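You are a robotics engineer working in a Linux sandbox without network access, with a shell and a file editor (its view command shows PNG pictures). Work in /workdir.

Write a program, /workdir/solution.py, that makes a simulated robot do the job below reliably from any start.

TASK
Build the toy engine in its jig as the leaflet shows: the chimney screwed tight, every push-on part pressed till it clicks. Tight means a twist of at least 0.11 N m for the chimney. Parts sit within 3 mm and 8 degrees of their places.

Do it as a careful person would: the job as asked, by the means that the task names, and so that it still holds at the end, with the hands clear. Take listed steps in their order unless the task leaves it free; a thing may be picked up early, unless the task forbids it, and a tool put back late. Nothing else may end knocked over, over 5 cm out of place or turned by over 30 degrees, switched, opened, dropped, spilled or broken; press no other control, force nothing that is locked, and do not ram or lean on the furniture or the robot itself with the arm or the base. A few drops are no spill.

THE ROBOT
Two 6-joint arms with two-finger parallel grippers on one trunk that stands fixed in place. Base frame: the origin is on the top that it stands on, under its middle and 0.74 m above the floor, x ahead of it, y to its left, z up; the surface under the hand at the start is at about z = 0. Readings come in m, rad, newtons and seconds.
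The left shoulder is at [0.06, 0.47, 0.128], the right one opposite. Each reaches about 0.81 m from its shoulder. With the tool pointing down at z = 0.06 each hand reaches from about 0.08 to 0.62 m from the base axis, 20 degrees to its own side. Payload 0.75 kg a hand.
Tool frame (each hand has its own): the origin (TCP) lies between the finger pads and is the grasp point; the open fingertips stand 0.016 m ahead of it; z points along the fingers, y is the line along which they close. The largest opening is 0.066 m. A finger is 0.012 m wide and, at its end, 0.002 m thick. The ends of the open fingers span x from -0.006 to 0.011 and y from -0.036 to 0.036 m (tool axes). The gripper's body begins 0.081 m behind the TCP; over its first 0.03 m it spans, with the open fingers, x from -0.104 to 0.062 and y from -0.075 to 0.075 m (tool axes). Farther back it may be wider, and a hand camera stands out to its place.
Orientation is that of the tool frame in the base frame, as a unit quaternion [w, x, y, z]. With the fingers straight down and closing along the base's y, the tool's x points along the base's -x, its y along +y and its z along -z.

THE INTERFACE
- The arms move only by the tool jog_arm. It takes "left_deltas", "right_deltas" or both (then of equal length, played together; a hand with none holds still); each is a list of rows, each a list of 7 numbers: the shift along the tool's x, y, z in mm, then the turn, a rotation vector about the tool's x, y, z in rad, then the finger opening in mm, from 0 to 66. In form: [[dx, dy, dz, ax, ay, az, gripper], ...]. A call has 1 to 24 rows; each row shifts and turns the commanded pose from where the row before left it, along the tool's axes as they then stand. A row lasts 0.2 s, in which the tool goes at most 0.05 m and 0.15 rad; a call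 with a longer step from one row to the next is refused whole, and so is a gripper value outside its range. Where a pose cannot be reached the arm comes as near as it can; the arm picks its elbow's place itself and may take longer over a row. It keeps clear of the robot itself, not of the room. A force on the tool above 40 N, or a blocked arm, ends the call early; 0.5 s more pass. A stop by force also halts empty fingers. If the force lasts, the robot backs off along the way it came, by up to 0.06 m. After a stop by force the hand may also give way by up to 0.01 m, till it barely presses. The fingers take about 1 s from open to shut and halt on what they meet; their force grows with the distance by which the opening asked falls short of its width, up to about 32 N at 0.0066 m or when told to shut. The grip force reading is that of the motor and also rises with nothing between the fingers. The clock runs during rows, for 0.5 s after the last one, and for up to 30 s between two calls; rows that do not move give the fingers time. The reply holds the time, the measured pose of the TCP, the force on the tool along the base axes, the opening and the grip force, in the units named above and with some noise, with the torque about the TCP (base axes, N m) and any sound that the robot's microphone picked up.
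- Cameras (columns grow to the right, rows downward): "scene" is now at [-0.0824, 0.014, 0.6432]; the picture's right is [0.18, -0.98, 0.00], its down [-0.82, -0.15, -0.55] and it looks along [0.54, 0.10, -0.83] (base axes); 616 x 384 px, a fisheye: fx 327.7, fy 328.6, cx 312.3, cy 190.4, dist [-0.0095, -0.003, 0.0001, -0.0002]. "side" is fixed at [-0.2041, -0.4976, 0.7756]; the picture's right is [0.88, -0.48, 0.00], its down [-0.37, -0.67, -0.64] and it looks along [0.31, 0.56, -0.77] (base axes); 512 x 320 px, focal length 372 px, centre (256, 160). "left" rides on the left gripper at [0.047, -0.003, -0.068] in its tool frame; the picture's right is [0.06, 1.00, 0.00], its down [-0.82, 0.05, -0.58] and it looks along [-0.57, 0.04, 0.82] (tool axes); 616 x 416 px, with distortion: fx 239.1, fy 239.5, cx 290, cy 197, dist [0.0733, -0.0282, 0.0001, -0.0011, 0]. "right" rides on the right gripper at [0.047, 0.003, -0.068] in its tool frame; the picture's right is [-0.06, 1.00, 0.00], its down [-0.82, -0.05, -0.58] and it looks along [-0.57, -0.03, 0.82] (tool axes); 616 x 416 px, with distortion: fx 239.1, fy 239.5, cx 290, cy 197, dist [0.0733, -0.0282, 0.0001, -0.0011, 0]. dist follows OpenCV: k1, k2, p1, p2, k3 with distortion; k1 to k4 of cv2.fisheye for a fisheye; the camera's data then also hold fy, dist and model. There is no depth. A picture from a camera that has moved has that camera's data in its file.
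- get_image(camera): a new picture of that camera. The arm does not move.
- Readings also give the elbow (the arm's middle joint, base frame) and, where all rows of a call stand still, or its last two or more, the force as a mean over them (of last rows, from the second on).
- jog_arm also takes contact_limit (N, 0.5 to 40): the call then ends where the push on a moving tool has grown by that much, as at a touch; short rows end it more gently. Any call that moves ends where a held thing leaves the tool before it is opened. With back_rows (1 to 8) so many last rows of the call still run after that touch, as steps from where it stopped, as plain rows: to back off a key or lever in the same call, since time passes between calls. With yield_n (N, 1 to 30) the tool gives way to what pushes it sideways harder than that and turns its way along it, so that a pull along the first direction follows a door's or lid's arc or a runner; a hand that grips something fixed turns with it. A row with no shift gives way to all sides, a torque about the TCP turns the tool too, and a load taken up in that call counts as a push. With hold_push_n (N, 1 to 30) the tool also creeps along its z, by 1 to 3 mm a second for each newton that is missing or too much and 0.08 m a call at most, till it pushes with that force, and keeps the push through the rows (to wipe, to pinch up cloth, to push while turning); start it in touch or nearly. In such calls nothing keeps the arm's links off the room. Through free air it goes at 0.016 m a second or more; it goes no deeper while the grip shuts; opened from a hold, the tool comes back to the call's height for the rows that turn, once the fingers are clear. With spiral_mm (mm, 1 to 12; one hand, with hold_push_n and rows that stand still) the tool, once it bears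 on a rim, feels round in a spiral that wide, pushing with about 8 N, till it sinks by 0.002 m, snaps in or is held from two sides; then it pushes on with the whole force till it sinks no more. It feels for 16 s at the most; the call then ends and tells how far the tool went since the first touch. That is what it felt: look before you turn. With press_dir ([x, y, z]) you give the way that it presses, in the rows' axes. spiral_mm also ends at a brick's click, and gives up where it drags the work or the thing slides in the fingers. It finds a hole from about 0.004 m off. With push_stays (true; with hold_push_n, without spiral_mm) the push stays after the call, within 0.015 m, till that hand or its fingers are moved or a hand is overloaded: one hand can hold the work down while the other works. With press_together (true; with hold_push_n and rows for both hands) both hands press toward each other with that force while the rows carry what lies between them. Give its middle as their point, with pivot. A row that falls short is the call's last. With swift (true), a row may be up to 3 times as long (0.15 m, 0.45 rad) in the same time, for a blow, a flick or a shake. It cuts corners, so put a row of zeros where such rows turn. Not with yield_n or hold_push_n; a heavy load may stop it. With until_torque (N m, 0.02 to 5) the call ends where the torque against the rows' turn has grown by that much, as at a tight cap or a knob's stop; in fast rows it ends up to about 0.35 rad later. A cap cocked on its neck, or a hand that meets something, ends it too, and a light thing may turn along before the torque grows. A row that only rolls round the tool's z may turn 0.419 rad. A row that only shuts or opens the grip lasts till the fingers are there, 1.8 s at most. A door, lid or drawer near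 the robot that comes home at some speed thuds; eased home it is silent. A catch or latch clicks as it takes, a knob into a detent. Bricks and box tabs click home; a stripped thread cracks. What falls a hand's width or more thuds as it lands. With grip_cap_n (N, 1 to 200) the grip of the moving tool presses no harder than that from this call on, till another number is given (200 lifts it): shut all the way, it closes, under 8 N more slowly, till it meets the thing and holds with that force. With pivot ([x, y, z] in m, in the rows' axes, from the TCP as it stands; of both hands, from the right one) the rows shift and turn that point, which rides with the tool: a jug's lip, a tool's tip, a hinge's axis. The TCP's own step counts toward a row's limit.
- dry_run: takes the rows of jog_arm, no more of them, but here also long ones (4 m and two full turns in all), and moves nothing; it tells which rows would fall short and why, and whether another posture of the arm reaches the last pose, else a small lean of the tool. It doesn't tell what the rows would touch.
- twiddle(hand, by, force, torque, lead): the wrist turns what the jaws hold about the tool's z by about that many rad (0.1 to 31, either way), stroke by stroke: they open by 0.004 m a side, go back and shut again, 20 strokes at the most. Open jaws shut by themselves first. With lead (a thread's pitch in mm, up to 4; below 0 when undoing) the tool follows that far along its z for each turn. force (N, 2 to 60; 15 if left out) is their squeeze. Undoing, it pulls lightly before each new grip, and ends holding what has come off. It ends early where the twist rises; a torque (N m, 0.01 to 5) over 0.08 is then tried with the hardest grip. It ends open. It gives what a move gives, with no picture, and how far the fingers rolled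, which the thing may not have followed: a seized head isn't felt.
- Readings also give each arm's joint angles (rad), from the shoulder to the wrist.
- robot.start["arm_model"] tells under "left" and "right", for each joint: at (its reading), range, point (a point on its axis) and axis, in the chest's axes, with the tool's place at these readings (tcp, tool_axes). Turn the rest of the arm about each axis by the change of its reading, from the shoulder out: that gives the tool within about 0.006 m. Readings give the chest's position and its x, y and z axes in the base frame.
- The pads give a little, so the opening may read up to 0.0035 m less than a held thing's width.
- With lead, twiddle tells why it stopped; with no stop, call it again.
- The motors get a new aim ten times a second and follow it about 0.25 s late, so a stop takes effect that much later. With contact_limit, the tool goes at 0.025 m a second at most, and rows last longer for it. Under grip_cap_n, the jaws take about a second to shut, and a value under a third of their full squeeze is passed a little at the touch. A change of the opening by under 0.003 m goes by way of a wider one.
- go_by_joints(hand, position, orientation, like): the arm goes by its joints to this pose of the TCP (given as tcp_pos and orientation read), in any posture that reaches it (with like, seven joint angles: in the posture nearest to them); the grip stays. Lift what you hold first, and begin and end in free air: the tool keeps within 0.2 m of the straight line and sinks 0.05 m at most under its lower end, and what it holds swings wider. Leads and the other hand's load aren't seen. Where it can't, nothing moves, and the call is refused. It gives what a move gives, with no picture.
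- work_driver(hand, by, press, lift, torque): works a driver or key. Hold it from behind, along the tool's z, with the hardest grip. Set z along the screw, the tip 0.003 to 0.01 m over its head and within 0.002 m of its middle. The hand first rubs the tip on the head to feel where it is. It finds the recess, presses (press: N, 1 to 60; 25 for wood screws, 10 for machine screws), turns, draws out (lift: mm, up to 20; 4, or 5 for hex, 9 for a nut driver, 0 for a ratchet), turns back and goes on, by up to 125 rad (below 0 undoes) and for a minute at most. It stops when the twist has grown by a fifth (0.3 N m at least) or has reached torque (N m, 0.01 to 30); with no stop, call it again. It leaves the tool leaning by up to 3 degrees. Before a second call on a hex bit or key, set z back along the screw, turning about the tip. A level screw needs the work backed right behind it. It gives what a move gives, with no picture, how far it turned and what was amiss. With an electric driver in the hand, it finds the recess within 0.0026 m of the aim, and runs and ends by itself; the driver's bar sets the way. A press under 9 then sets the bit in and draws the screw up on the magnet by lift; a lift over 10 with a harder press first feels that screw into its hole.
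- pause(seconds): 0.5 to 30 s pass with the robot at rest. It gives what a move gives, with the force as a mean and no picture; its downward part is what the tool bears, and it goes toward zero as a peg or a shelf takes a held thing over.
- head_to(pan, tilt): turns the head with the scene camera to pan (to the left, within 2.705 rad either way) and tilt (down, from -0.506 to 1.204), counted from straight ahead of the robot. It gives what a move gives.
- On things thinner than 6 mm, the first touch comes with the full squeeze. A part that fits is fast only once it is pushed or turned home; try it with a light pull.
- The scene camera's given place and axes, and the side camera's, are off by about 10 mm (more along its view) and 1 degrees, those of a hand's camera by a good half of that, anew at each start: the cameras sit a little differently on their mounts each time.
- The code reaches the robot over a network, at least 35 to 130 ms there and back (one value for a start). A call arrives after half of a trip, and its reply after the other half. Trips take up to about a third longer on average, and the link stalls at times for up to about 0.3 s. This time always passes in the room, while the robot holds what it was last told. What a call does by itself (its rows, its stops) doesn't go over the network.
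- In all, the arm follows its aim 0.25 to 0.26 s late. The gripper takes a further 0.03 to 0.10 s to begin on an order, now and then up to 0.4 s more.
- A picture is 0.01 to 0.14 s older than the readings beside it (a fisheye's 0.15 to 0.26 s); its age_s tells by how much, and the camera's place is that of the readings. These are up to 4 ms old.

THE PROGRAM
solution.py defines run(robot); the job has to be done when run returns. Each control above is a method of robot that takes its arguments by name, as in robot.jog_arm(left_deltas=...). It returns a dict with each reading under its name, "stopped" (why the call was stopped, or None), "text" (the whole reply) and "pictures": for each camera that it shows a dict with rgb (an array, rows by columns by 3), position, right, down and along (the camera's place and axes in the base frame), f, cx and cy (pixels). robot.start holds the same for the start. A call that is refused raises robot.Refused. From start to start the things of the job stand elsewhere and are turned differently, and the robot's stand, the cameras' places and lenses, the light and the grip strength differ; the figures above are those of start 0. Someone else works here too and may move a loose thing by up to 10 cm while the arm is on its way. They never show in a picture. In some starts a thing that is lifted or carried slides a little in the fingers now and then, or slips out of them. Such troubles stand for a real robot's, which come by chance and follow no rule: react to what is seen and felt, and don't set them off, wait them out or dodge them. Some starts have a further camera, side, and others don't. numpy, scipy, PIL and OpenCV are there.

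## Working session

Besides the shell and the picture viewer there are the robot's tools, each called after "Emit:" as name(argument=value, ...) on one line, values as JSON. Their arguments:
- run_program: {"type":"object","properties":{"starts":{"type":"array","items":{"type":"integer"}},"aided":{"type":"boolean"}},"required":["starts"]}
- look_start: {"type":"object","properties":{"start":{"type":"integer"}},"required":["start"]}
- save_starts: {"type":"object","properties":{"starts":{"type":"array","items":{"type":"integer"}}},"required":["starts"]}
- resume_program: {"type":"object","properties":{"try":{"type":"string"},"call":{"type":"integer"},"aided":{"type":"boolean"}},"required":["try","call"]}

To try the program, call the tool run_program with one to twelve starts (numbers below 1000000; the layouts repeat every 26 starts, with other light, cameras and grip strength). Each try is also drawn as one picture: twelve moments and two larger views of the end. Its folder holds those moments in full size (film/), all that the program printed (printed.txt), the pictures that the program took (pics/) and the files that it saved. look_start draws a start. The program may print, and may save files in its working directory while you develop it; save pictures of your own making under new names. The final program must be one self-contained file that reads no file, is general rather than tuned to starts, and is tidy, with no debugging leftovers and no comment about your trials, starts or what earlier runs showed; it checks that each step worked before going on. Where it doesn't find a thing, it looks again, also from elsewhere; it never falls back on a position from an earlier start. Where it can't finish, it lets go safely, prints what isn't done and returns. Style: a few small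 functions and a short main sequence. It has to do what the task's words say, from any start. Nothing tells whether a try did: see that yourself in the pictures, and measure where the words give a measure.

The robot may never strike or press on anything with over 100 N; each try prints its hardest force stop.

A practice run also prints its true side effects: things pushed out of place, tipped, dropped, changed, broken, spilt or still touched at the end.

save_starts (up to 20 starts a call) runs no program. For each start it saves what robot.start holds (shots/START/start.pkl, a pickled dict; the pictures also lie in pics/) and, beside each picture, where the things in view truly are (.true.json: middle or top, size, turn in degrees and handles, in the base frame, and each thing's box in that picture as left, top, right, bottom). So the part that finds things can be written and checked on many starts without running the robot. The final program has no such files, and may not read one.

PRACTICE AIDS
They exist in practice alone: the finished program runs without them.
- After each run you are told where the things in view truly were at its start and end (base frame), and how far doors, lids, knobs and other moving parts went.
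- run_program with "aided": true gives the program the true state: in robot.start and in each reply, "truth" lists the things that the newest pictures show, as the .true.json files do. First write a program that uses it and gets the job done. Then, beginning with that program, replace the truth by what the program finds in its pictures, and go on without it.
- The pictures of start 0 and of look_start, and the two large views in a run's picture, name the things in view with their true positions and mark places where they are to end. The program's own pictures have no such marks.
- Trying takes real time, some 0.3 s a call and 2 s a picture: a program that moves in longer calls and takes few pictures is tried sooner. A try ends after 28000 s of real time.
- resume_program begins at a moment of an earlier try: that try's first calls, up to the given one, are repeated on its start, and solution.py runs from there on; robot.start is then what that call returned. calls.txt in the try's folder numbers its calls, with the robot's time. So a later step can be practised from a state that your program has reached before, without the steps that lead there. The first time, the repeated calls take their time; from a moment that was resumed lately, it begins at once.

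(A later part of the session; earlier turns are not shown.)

```bash
cd /workdir && cat dev/hooks.py && cat dev/build.py && wc -l src/*.py
```

```text
# dev-only: logging, overlays, checkpoints
import re
LOG=open('log.txt','a'); CALLS=[0]; PICS=[]; T0=time.time(); RESUME=None; CLOCK=[0]; STOP_AFTER=None
def say(*a): print('[%d]'%CALLS[0],*[np.round(x,2) if isinstance(x,(float,np.floating)) else re.sub(r'array\(|np.float64\(|\)| {2,}',' ',str(x)) for x in a],file=LOG,flush=True)
class Counting:
    def __init__(s,r): s.r=r; s.start=r.start; s.Refused=r.Refused; s.last=None
    def __getattr__(s,n):
        def call(**k):
            CALLS[0]+=1; r=getattr(s.r,n)(**k); s.last=r; CLOCK[0]=r.get('clock',CLOCK[0])
            extra=[l for l in r.get('text','').split('\n') if l.strip() and not re.match(r"(clock|(left|right)_(tcp_pos|orientation|wrist_force|mean force|torque|finger_gap|gripper_force|joint angles|elbow)|chest|head pan|(left|right) joints allow|truth|truly)",l)] if n!='get_image' else []
            extra=[l[:170] for l in extra if not l.startswith(('stops so far','hardest press'))]
            if extra and (n!='dry_run' or 'short' in r['text']): say('  >>',n,extra)
            if n=='get_image' and 'truth' in r: PICT[0]=r['truth']
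            return r
        return call
PICT=[None]
_View=View.__init__; _Fit=Fit.__init__
def _vinit(s,p):
    _View(s,p); s.rec=dict(call=CALLS[0],pic={**p,'rgb':cv2.imencode('.png',p['rgb'])[1]},fits=[],truth=PICT[0]); PICS.append(s.rec)
def _finit(s,view,group,guess,doubt,others=(),*a,**k):
    _Fit(s,view,group,guess,doubt,others,*a,**k); view.rec.update(pose=view.pose,fingers=pack(view.fingers))
    view.rec['fits'].append(dict(group=pack(group),guess=guess,doubt=doubt,others=pack(others),pose=s.pose,quality=s.quality,pixels=getattr(getattr(s,'edges',0),'pixels',None),hits=getattr(s,'hits',None)))
View.__init__=_vinit; Fit.__init__=_finit
def dump():
    with open('views.pkl','ab') as f: pickle.dump(PICS,f)
    PICS.clear()
ALL=WORKS+BODY
def checkpoint(b):
    st={k:(pack(v) if k in('fixtures','built') else {ALL.index(p):T for p,T in v.items()} if k in('loose','fallen') else [ALL.index(p) for p in v] if k in('todo','slid') else v) for k,v in vars(b).items() if k not in('robot','arms')}
    st['arms']=[{k:v for k,v in vars(a).items() if k not in('robot','reply')} for a in b.arms]
    pickle.dump((CALLS[0],st),open('ck_%d.pkl'%CALLS[0],'wb')); say('CHECKPOINT before',b.todo[0].name,'real %d cpu %d sim %d'%(time.time()-T0,time.process_time(),CLOCK[0])); dump()
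    if STOP_AFTER is not None and len(b.built)>=STOP_AFTER: raise Trouble('dev stop')
def restore(b,robot,path):
    CALLS[0],st=pickle.load(open(glob.glob('/workdir/runs/%s*/ck_%d.pkl'%path)[0],'rb')); b.robot=robot; b.arms=[]
    for d in st.pop('arms'): a=Arm.__new__(Arm); vars(a).update(d); a.robot=robot; b.arms.append(a)
    for k,v in st.items(): setattr(b,k,unpack(v) if k in('fixtures','built') else {ALL[p]:T for p,T in v.items()} if k in('loose','fallen') else [ALL[p] for p in v] if k in('todo','slid') else v)
_run=run
def run(robot):
    global get_ready
    robot=Counting(robot)
    if RESUME: Bench.__init__=lambda b,r: restore(b,r,RESUME); get_ready=lambda b: None
    try: _run(robot)
    finally: say('END real %d cpu %d sim %d mem %d'%(time.time()-T0,time.process_time(),CLOCK[0],__import__('resource').getrusage(0).ru_maxrss/1000)); dump()
# build.py dev [RUN CALL] [stop=N] | final
import sys,glob,re
a=sys.argv[1:]
if a[0]=='dev':
    s="for f in ('load','hooks'): exec(open('/workdir/dev/%s.py'%f).read())\n"
    for x in a[1:]:
        if x.startswith('stop='): s+='STOP_AFTER=%s\n'%x[5:]
    for x in a[1:]:
        if x.startswith('use='): s+="exec(open('/workdir/dev/%s.py').read())\n"%x[4:]
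    r=[x for x in a[1:] if '=' not in x]
    if r: s+="RESUME=(%r,%s)\n"%tuple(r)
elif a[0]=='log':
    l=open('/workdir/dev/load.py').read().split('\n')
    s="import os,pickle,time\nos.environ['OMP_NUM_THREADS']=os.environ['OPENBLAS_NUM_THREADS']='1'\n"+''.join(open(f).read() for f in sorted(glob.glob('/workdir/src/*.py')))
    s+='\n'.join(x for x in l if x.startswith(('cv2.setNum','np.set_print','def six','NAME=','def pack')))+'\n'+open('/workdir/dev/hooks.py').read()
else:
    s=''.join(open(f).read() for f in sorted(glob.glob('/workdir/src/*.py')))
    s=re.sub(r'^ *(say|checkpoint)\(.*\n','',s,flags=re.M)
open('/workdir/solution.py','w').write(s)
  187 src/a_geometry.py
  189 src/b_parts.py
  349 src/c_vision.py
  195 src/d_arm.py
   70 src/e_calibration.py
  252 src/f_bench.py
  383 src/g_work.py
  116 src/h_main.py
 1741 total
```

```bash
cd /workdir && cat dev/load.py && cat src/a_geometry.py src/b_parts.py
```

```text
# loads the sources as one namespace
import sys,pickle,json,os,glob,time
os.environ["OMP_NUM_THREADS"]="1";os.environ["OPENBLAS_NUM_THREADS"]="1"
sys.path[:0]=['/workdir/dev']
def say(*a): pass
for _f in sorted(glob.glob('/workdir/src/*.py')): exec(compile(open(_f).read(),_f,'exec'))
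cv2.setNumThreads(1)
np.set_printoptions(precision=2,suppress=True,linewidth=200)
from sheet import sheet,lab
TRUE={'engine chassis':'chassis','geared wheelset':'geared wheelset','plain wheelset':'wheelset','engine motor':'motor','ballast weight':'weight','green boiler':'boiler','green cell':'cell','red footplate':'footplate','chimney':'chimney','yellow dome':'dome','headlamp':'headlamp','blue cab':'cab','cab roof':'roof','coal bunker':'bunker','engine leaflet':'leaflet'}
def truth_poses(tr):
    out={}
    for t in (tr['things'] if isinstance(tr,dict) else tr):
        n=TRUE.get(t['name'])
        if n:
            c=np.array(t['centre'])*1000; T=flat(c[0],c[1],c[2] if 'wheel' in n else c[2]-t['size'][2]*500,t['yaw']*DEG)
            out[n]=T@flat(6.5,0) if n=='chassis' else T
    return out
def overlay(view,edges_list,s=2,crop=None,gamma=1):
    im=(255*(view.rgb.clip(0,255)/255)**gamma).astype(np.uint8)[:,:,::-1]
    im=cv2.resize(im,None,fx=s,fy=s,interpolation=cv2.INTER_CUBIC)
    for e in edges_list:
        if len(e.points)==0: continue
        off,cl=e.match(1.0)
        for p,o,c in zip(e.pixels,off,cl):
            col=(0,255,0) if abs(o)<.8 and c>.3 else (255,0,255)
            q=((p+.5)*s-.5).round().astype(int); cv2.rectangle(im,tuple(q),tuple(q+(s>2.5)),col,-1)
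    if crop is not None: x0,x1,y0,y1=(np.array(crop)*s).astype(int); im=im[y0:y1,x0:x1]
    return im
def six(T): u=unstep(T); return np.r_[u[:3],u[3:]/DEG].round(2)
class Fake:
    def __init__(s,start): s.start=start
    def get_image(s,camera): return {'pictures':{camera:s.pic}}
def replay(arm,e):
    arm.note(e['read']); arm.robot.pic=e['pic']; return arm.look()
NAME={id(v):k for k,v in SHAPES.items()}
def pack(g): return [(NAME.get(id(s),'?'),T) for s,T in g]
def unpack(g): return [(SHAPES[n],T) for n,T in g]
def views(run):
    V=[]; f=open(glob.glob('/workdir/runs/%s*/views.pkl'%run)[0],'rb')
    while f.peek(1): V+=pickle.load(f)
    for v in V: v['pic']['rgb']=cv2.imdecode(v['pic']['rgb'],1)
    return V
def view_of(r):
    v=View(r['pic']); v.pose=r.get('pose',v.pose); v.fingers=unpack(r.get('fingers',[])); return v
def wrap(angle): return (angle + np.pi) % (2 * np.pi) - np.pi
from collections import defaultdict, namedtuple
from contextlib import suppress
from functools import cache
from itertools import chain, islice, product

import cv2
import numpy as np
from scipy.ndimage import distance_transform_edt
from scipy.spatial import ConvexHull
from scipy.spatial.transform import Rotation

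DEG = np.pi / 180
X, Y, Z = np.eye(3)


class Trouble(Exception):
    """A step did not work."""


# ---------------------------------------------------------------- poses (4 x 4, mm and rad)

def pose(shift=(0, 0, 0), turn=(0, 0, 0)):
    T = np.eye(4)
    T[:3, :3] = cv2.Rodrigues(np.array(turn, float))[0]
    T[:3, 3] = shift
    return T


def flat(x, y, z=0.0, yaw=0.0):
    return pose((x, y, z), (0, 0, yaw))


def raised(T, height):
    return flat(0, 0, height) @ T


def framed(metres, x, y, z):
    """The pose of a frame that the robot gives by its origin and axes."""
    return pose(np.array(metres) * 1000, Rotation.from_matrix(np.c_[x, y, z]).as_rotvec())


def step(six):
    return pose(six[:3], six[3:])


def unstep(T):
    return np.r_[T[:3, 3], Rotation.from_matrix(T[:3, :3]).as_rotvec()]


def inv(T):
    return np.linalg.inv(T)


def gap(A, B):
    """The shift and turn, along the outer axes, that take pose A to pose B."""
    return np.r_[B[:3, 3] - A[:3, 3], Rotation.from_matrix(B[:3, :3] @ A[:3, :3].T).as_rotvec()]


def between(A, B, mm, rad):
    """Evenly spaced poses on the straight way from A to B, no farther apart than this."""
    way = gap(A, B)
    count = int(np.ceil(max(norm(way[:3]) / mm, norm(way[3:]) / rad, 1e-9)))
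    return [pose(share * way[:3]) @ turned(A, share * way[3:]) for share in np.arange(1, count + 1) / count]


def carry(T, points):
    return np.asarray(points) @ T[:3, :3].T + T[:3, 3]


def yaw_of(T):
    return np.arctan2(T[1, 0], T[0, 0])


def tilt_of(T):
    return np.arccos(np.clip(T[2, 2], -1, 1))


def turned(T, turn):
    """The pose turned about its own origin, by a rotation vector along the outer axes."""
    return pose(T[:3, 3], turn) @ pose(-T[:3, 3]) @ T


def norm(v):
    return np.linalg.norm(v, axis=-1)


def unit(v):
    return v / (norm(v)[..., None] + 1e-12)


def best_first(pairs):
    return sorted(pairs, key=lambda pair: -pair[0])


def adjoint(T):
    """Takes a small step in the frame T to the same step in the frame that T is given in."""
    R = T[:3, :3]
    return np.block([[R, np.cross(T[:3, 3], R.T).T], [np.zeros((3, 3)), R]])


def spread(mm, degrees):
    """Covariance of a small step with these deviations along and about the three axes."""
    return np.diag(np.r_[np.broadcast_to(mm, 3), np.broadcast_to(degrees, 3) * DEG] ** 2)


# ---------------------------------------------------------------- shapes: unions of convex solids

def box(colour, x, y, z):
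    return colour, np.array([(a, b, c) for a in x for b in y for c in z], float)


def prism(colour, axis, outline, ends):
    """A convex outline in the other two axes, drawn out along the given one."""
    return colour, np.array([np.insert(np.array(p, float), axis, e) for e in ends for p in outline])


def lathe(colour, axis, middle, *rings, sides=32):
    """A convex solid of revolution from rings given as (radius, place along the axis)."""
    turn = np.arange(sides) * 2 * np.pi / sides
    circle = np.c_[np.cos(turn), np.sin(turn)]
    return colour, np.vstack([np.insert(middle + r * circle, axis, at, axis=1) for r, at in rings])


def mirrored(axis, *solids):
    flip = 1 - 2 * np.eye(3)[axis]
    return [*solids, *[(colour, points * flip) for colour, points in solids]]


class Shape:
    """Convex solids, with sample points along the edges that may show in a picture."""

    def __init__(self, solids, pitch=1.5):
        self.pieces, self.solids, rows, first = solids, [], [], 0
        for colour, points in solids:
            hull = ConvexHull(points)
            middle = (points.min(0) + points.max(0)) / 2
            planes = np.unique(hull.equations.round(5), axis=0)
            self.solids.append((colour, planes, middle, norm(points - middle).max()))
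            for i, (corners, beside) in enumerate(zip(hull.simplices, hull.neighbors)):
                for k, j in enumerate(beside):
                    faces = hull.equations[[i, j], :3]
                    if j > i and faces[0] @ faces[1] < 0.9999:
                        a, b = corners[k - 1], corners[k - 2]
                        count = max(1, round(norm(points[a] - points[b]) / pitch))
                        rows += [(first + a, first + b, (n + 0.5) / count, *faces.ravel()) for n in range(count)]
            first += len(points)
        rows = np.array(rows)
        self.corners = np.vstack([points for _, points in solids])
        self.ends, self.share = rows[:, :2].astype(int), rows[:, 2:3]
        a, b = self.corners[self.ends.T]
        self.points, self.along = a + self.share * (b - a), unit(b - a)
        self.faces = rows[:, 3:].reshape(-1, 2, 3)
        self.sharp = (self.faces[:, 0] * self.faces[:, 1]).sum(1) < np.cos(33 * DEG)

    def facing(self, eye):
        """Indices of the samples on creases that face the eye, or on the outline seen from it."""
        front = (np.einsum('nfk,nk->nf', self.faces, eye - self.points) > 0).sum(1)
        return np.flatnonzero((front == 1) | ((front == 2) & self.sharp))


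def cast(things, rays):
    """Range, colour and normal of what each ray from the camera meets first among (shape, pose) things."""
    reach, colours, normals = np.full(len(rays), 1e4), np.zeros((len(rays), 3)), np.zeros((len(rays), 3))
    for shape, T in things:
        eye, local = inv(T)[:3, 3], rays @ T[:3, :3]
        for colour, planes, middle, radius in shape.solids:
            near = np.flatnonzero(norm(middle - eye) ** 2 - np.maximum(local @ (middle - eye), 0) ** 2 < radius ** 2)
            if len(near):
                slope = local[near] @ planes[:, :3].T
                t = -(planes[:, :3] @ eye + planes[:, 3]) / np.where(slope == 0, 1e-12, slope)
                entries = np.where(slope < 0, t, -1e9)
                entry = entries.max(1)
                hit = (entry > 0) & (entry < np.where(slope >= 0, t, 1e9).min(1)) & (entry < reach[near])
                reach[near[hit]], colours[near[hit]] = entry[hit], colour
                normals[near[hit]] = planes[entries[hit].argmax(1), :3] @ T[:3, :3].T
    return reach, colours, normals


def clearance(points, things, far=30.0):
    """How far each point lies outside all (shape, pose) things, up to far."""
    least = np.full(points.shape[:-1], far)
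    for shape, T in things:
        local = carry(inv(T), points)
        near = ((local > shape.corners.min(0) - far) & (local < shape.corners.max(0) + far)).all(-1)
        for _, planes, _, _ in shape.solids if near.any() else ():
            least[near] = np.minimum(least[near], (local[near] @ planes[:, :3].T + planes[:, 3]).max(1))
    return least


# ---------------------------------------------------------------- the things (x to the engine's front, z up)

TABLE, WOOD, WHITE, STEEL = (105, 138, 168), (222, 200, 135), (235, 232, 230), (145, 145, 145)
GREY, BLACK, DARK, SHADED = (115, 115, 115), (55, 55, 58), (30, 30, 30), (100, 80, 20)
RED, GREEN, BLUE, YELLOW, BRASS = (215, 55, 55), (55, 145, 70), (35, 70, 150), (235, 190, 50), (190, 150, 50)


def bevelled(colour, x, y, z, bevel):
    """A box with all its edges cut off."""
    corners = box(colour, x, y, z)[1]
    inward = bevel * np.sign(corners.mean(0) - corners)
    return colour, np.vstack([corners + inward * (1 - axis) for axis in np.eye(3)])


def hole(colour, radius):
    """How a hole in a part's underside looks."""
    return lathe(colour, 2, (0, 0), (radius, -0.02), (radius, 1), sides=16)


def jig():
    def wall(inner, outer):
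        return [(inner, 5.3), (outer, 5.3), (outer, 30.7), (inner + 1.9, 30.7), (inner, 27.1)]
    return [box(WOOD, (-109.7, 109.7), (-41.7, 41.7), (0, 5.3)), box(WOOD, (-85.6, 85.6), (-18.7, 18.7), (5.3, 21.4)),
            prism(RED, 2, [(96.5, -9.1), (96.5, 9.1), (107.7, 0)], (5.3, 5.4)),
            prism(WOOD, 1, wall(85.6, 94), (-27, 27)), *mirrored(1, prism(WOOD, 1, wall(85.6, 94) * np.array([-1, 1]), (5, 27))),
            *mirrored(0, *mirrored(1, prism(WOOD, 0, wall(20.6, 27), (72, 85.6)),
                                   lathe(STEEL, 2, (101.9, 34), (3.6, 5.3), (3.6, 5.9), sides=16)))]


def rack():
    return [box(WOOD, (-84.7, 84.7), (-33.8, 33.8), (0, 4.2)),
            *mirrored(0, lathe(STEEL, 2, (77.9, 0), (3.6, 4.2), (3.6, 5), sides=16))]


def chassis():
    ends = [-82.6, *[axle + side for axle in (-40, 4, 48) for side in (-2.5, 2.5)], 82.6]
    flanks = [prism(GREY, 1, [(a, 5), (b, 5), (b, 14.9), (b - 2.6 * (b < 82), 19.9), (a + 2.6 * (a > -82), 19.9), (a, 14.9)],
                    (17.6, 20)) for a, b in zip(ends[::2], ends[1::2])]
    return [box(GREY, (-85, 82.6), (-20, 20), (0, 2.4)), box(GREY, (-85, -82.6), (-20, 20), (2.4, 19.9)),
            box(RED, (82.6, 85), (-20, 20), (0, 19.9)), box(GREY, (-98, -95), (-3, 3), (4.8, 10.8)),
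            box(GREY, (-80, -54), (-10, 10), (2.4, 8.3)), box(GREY, (-53.5, -51.8), (-9, 9), (2.4, 12.5)),
            box(GREY, (-82.5, -80.6), (-9, 9), (2.4, 15.9)), box(GREY, (-25.4, -23.7), (-6.5, 6.5), (2.4, 23)),
            box(RED, (30.3, 31.7), (-6.5, 6.5), (22, 23)), box(BLACK, (30.3, 31.7), (-6.5, 6.5), (2.4, 22)),
            box(BRASS, (28.4, 30.3), (-3.5, 3.5), (13.9, 20.5)),
            *[box(GREY, x, (-7.5, 7.5), (2.4, 10.8)) for x in ((-18.6, -12.2), (18.1, 24.5))],
            *[box(GREY, x, (-10.5, 10.5), (2.4, 12.3)) for x in ((52.3, 53.8), (77.6, 79.1))],
            *mirrored(1, *flanks, box(GREY, (-82.6, 82.6), (17.6, 20), (2.4, 5)),
                      box(GREY, (-80, -74.5), (10.6, 12.6), (2.4, 17.5)), box(GREY, (56.7, 74.7), (11.9, 13.4), (2.4, 12.3)),
                      *[box(GREY, x, (7.6, 9.8), (2.4, 19.6)) for x in ((-18.6, -12.2), (18.1, 24.5))])]


def wheelset(colour):
    return [lathe(STEEL, 1, (0, 0), (2, -21.3), (2, 21.3), sides=12),
            *mirrored(1, lathe(colour, 1, (0, 0), (17.3, 22.5), (17.3, 28.4)), lathe(colour, 1, (0, 0), (18.9, 21.3), (18.9, 22.5)))]


def motor():
    outline = [(a * y, 7.5 + b * z) for y, z in ((9.6, 2.3), (6.5, 7.4)) for a in (-1, 1) for b in (-1, 1)]
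    return [prism(RED, 0, outline, (-23, -18.8)), prism(STEEL, 0, outline, (-18.8, 1.6)),
            lathe(WHITE, 0, (0, 7.5), (2.6, 9.5), (2.6, 24), sides=16), *mirrored(1, box(BRASS, (-23, -20), (2.5, 4.7), (14, 15)))]


def footplate():
    def pad(back, front, half):
        return RED, np.vstack([box(RED, (back + d, front - d), (d - half, half - d), [z])[1] for z, d in ((16.6, 0), (21.9, 1.4))])
    return [box(RED, (-84.8, 84.8), (-28.9, 28.9), (14.6, 16.6)), *mirrored(1, box(RED, (-84.8, 84.8), (17.8, 20), (4.5, 14.6))),
            *mirrored(0, *mirrored(1, box(RED, (77, 82), (14, 17), (0, 4.5)))),
            pad(-81.2, -64.1, 19.8), pad(-54.7, -23.1, 21.7), lathe(RED, 2, (55.8, 0), (3.2, 16.6), (3.2, 58), sides=16),
            lathe(STEEL, 2, (55.8, 0), (2.9, 58), (2.9, 68.5), sides=16),
            lathe(RED, 2, (-2, 0), (2.4, 16.6), (2.4, 23.8), sides=16), lathe(RED, 2, (78.3, 0), (2.1, 16.6), (2.1, 21.7), sides=16)]


def boiler():
    return [lathe(GREEN, 0, (0, 22.8), (18, -44), (18, 17.5)), lathe(BLACK, 0, (0, 22.8), (18, 17.5), (18, 43.3)),
            box(GREEN, (-44, 43), (-11.7, 11.7), (0, 10.3)),
            *[lathe(BRASS, 0, (0, 22.8), (18.2, x - 1), (18.2, x + 1)) for x in (-39.1, -20.2, 8.7)],
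            lathe(GREEN, 2, (-7.2, 0), (9.5, 30), (9.5, 41.8)), lathe(GREEN, 2, (-7.2, 0), (2.7, 41.8), (2.7, 48.7), sides=16),
            lathe(BLACK, 2, (28.7, 0), (9.8, 30), (9.8, 41.8)), lathe(DARK, 2, (28.7, 0), (3.7, 41), (3.7, 41.82), sides=16),
            lathe(GREY, 0, (0, 22.8), (13.5, 43), (13.5, 44))]


def cab():
    return [*[wall for z in ((0, 22.7), (37, 43.8)) for wall in (*mirrored(0, box(BLUE, (16.6, 19), (-25, 25), z)),
                                                                 *mirrored(1, box(BLUE, (-16.6, 16.6), (22.6, 25), z)))],
            *mirrored(0, *mirrored(1, box(BLUE, (16.6, 19), (17.1, 25), (22.7, 37)), box(BLUE, (12.1, 16.6), (22.6, 25), (22.7, 37))))]


def roof():
    arch = [(27.5 * s, 14.3 - 5.7 * s * s) for s in np.linspace(-1, 1, 11)]
    return [prism(WHITE, 0, [(-27.5, 6.3), (27.5, 6.3), *arch], (-20.5, 20.5)), box(WHITE, (-15, 15), (-20.5, 20.5), (0, 6.3))]


def post():
    pole = np.vstack([lathe(GREY, 2, (x, 0), (24, z), sides=16)[1] for x, z in ((0, 90), (-80, 420))])
    return [lathe(GREY, 2, (0, 0), (54, 0), (54, 50), sides=16), lathe(GREY, 2, (0, 0), (32, 50), (32, 100), sides=16), (GREY, pole)]


def finger():
    tip, root = box(DARK, (-2.8, 7.3), (0.1, 1.3), [16])[1], box(DARK, (-12.4, 18.3), (0.1, 26), [-40])[1]
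    return [(DARK, np.vstack([tip, root])), box(DARK, (-14, 19), (0, 60), (-65, -38))]


SHAPES = {name: Shape(solids) for name, solids in {
    'jig': jig(), 'rack': rack(), 'chassis': chassis(), 'motor': motor(), 'footplate': footplate(), 'boiler': boiler(),
    'cab': cab(), 'roof': roof(), 'wheelset': wheelset(RED),
    'geared wheelset': [*wheelset(BLACK), lathe(WHITE, 1, (0, 0), (5.1, -2.9), (5.1, 2.9), sides=16)],
    'weight': [bevelled(STEEL, (-11, 11), (-11, 11), (0, 22), 0.5)],
    'cell': [lathe(GREEN, 0, (0, 7), (7, -25), (7, 13)), lathe(STEEL, 0, (0, 7), (7, 13), (7, 23.8))],
    'chimney': [lathe(BLACK, 2, (0, 0), (9.3, 0), (9.3, 2), (7.6, 4)), lathe(BLACK, 2, (0, 0), (7.6, 4), (7.6, 15)), hole(DARK, 3),
                lathe(BLACK, 2, (0, 0), (7.6, 15), (11.5, 22), (11.5, 28.9)), lathe(DARK, 2, (0, 0), (8, 28), (8, 28.92))],
    'dome': [lathe(YELLOW, 2, (0, 0), (9.4, 0), (9.4, 10.8), (8, 14.9), (5, 17.2), (0.5, 18)), hole(SHADED, 3.1)],
    'headlamp': [bevelled(WHITE, (-5.4, 5.4), (-7.2, 7.2), (0, 18), 0.4), lathe(YELLOW, 0, (0, 11.2), (4.3, 5.2), (4.3, 6.3), sides=16),
                 hole(STEEL, 2.5)],
    'bunker': [*mirrored(0, box(YELLOW, (9.1, 11.4), (-23, 23), (0, 23.7))), box(DARK, (-9.1, 9.1), (-20.6, 20.6), (16, 21.2)),
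               *mirrored(1, box(YELLOW, (-9.1, 9.1), (20.6, 23), (0, 23.7)))],
    'leaflet': [prism(WHITE, 0, [(-96.5, 0), (37.5, 265), (96.5, 0)], (-210, 210))],
    'post': post(), 'pole': post()[-1:],
    'shoulder': [lathe(DARK, 2, (0, 0), (88, 0), (80, 115), (65, 180), sides=16), lathe(DARK, 2, (0, 0), (113, 0), (113, 4), sides=16)],
    'finger': finger(), 'other finger': mirrored(1, *finger())[2:]}.items()}


def alone(name, T=np.eye(4)):
    return [(SHAPES[name], T)]


def placed(group, T):
    return [(shape, T @ inside) for shape, inside in group]


def fingers(gap_mm):
    return alone('finger', flat(0, gap_mm / 2)) + alone('other finger', flat(0, -gap_mm / 2))


# The leaflet's steps. seat: the part's place (x, z) in the chassis; hold: where upright fingertips lie on it (x, z);
# entry: how high over its seat it may first touch; hover: how high it is lined up;
# leans: by how many degrees the hand may lean to the front as it puts the part on, the best first.
Part = namedtuple('Part', 'name seat hold width entry hover leans clicks', defaults=(False,))
BED, DECK, RACK = 21.4, 32, 26
WORKS = [Part('chassis', (0, 0), (-6, 4), 40, 10, 25, (0, 10, 20, 28, -10)),
         Part('geared wheelset', (-40, 7.7), (0, 3), 57, 31, 46, (0,)),
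         Part('wheelset', (4, 7.7), (0, 3), 57, 31, 46, (0,)),
         Part('wheelset', (48, 7.7), (0, 3), 57, 31, 46, (0,)),
         Part('motor', (-56.5, 8.3), (-9, 4.5), 19.5, 10, 28, (0, 12)),
         Part('weight', (65.7, 2.4), (0, 13), 22, 11, 34, (0, -12)),
         Part('cell', (2.8, 10.8), (0, 3.5), 14, 13, 28, (0, 10, 18), True)]
BODY = [Part('footplate', (0, DECK - 16.6), (-13, 11), 58, 7, 22, (0, 10, 20, -8), True),
        Part('boiler', (27.1, DECK), (21, 15), 36, 53, 64, (0, 10)),
        Part('chimney', (55.8, DECK + 41.8), (0, 8), 20, 11, 24, (0,)),
        Part('dome', (19.9, DECK + 41.8), (0, 2.5), 19, 8, 22, (0,), True),
        Part('headlamp', (78.3, DECK), (4.9, 3), 14, 7, 30, (20,), True),
        Part('bunker', (-72.6, DECK), (0, 6), 46, 7, 22, (12, 20, -6), True),
        Part('cab', (-38.9, DECK), (0, 20), 50, 7, 50, (6, 16), True),
        Part('roof', (-38.9, DECK + 38.4), (0, 3.5), 55, 7, 22, (6, 16), True)]
SLOTS = dict(zip(WORKS[1:4], (0, -52, 52)))


def middle_of(name):
    corners = SHAPES[name].corners
    return (corners.min(0) + corners.max(0)) / 2


def size_of(name):
    return norm(SHAPES[name].corners - middle_of(name)).max()


@cache
def twins(name):
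    """The turns that bring a part onto itself."""
    spin = np.arange(0, 360, 6)[:, None] * DEG
    turns = {'cell': spin * X, 'chimney': spin * Z, 'dome': spin * Z,
             'weight': Rotation.create_group('O').as_rotvec()}.get(name, spin[::60] * Z)
    if 'wheelset' in name:
        turns = np.vstack([spin * Y, np.pi * (np.cos(spin / 2) * X + np.sin(spin / 2) * Z)])
    if name in ('bunker', 'cab', 'roof'):
        turns = spin[::30] * Z
    return np.array([pose(middle_of(name), turn) @ pose(-middle_of(name)) for turn in turns])


@cache
def rests(name):
    """The poses in which a part can lie on the table at the origin, the upright one first."""
    ups = {'chassis': [Y, -Y, -Z], 'geared wheelset': [Y], 'wheelset': [Y], 'motor': [-Z, X, Y + 0.3 * Z, -Y + 0.3 * Z],
           'footplate': [Y - Z / 2, -Y - Z / 2, X / 3 - Z], 'boiler': [X, -X, *[side * Y + z * Z for side in (1, -1) for z in (-0.6, 0.3)]],
           'chimney': [Y + Z / 10, -Z], 'dome': [Y, -Z], 'headlamp': [X, -X, Y, -Y, -Z], 'bunker': [X, Y, -Z],
           'cab': [X, Y, -Z], 'roof': [-Z]}.get(name, [])
    turns = [pose(turn=Rotation.align_vectors([Z], [up])[0].as_rotvec()) for up in [Z, *ups]]
    return [pose(-carry(T, middle_of(name)) * (1, 1, 0) - carry(T, SHAPES[name].corners)[:, 2].min() * Z) @ T for T in turns]
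```

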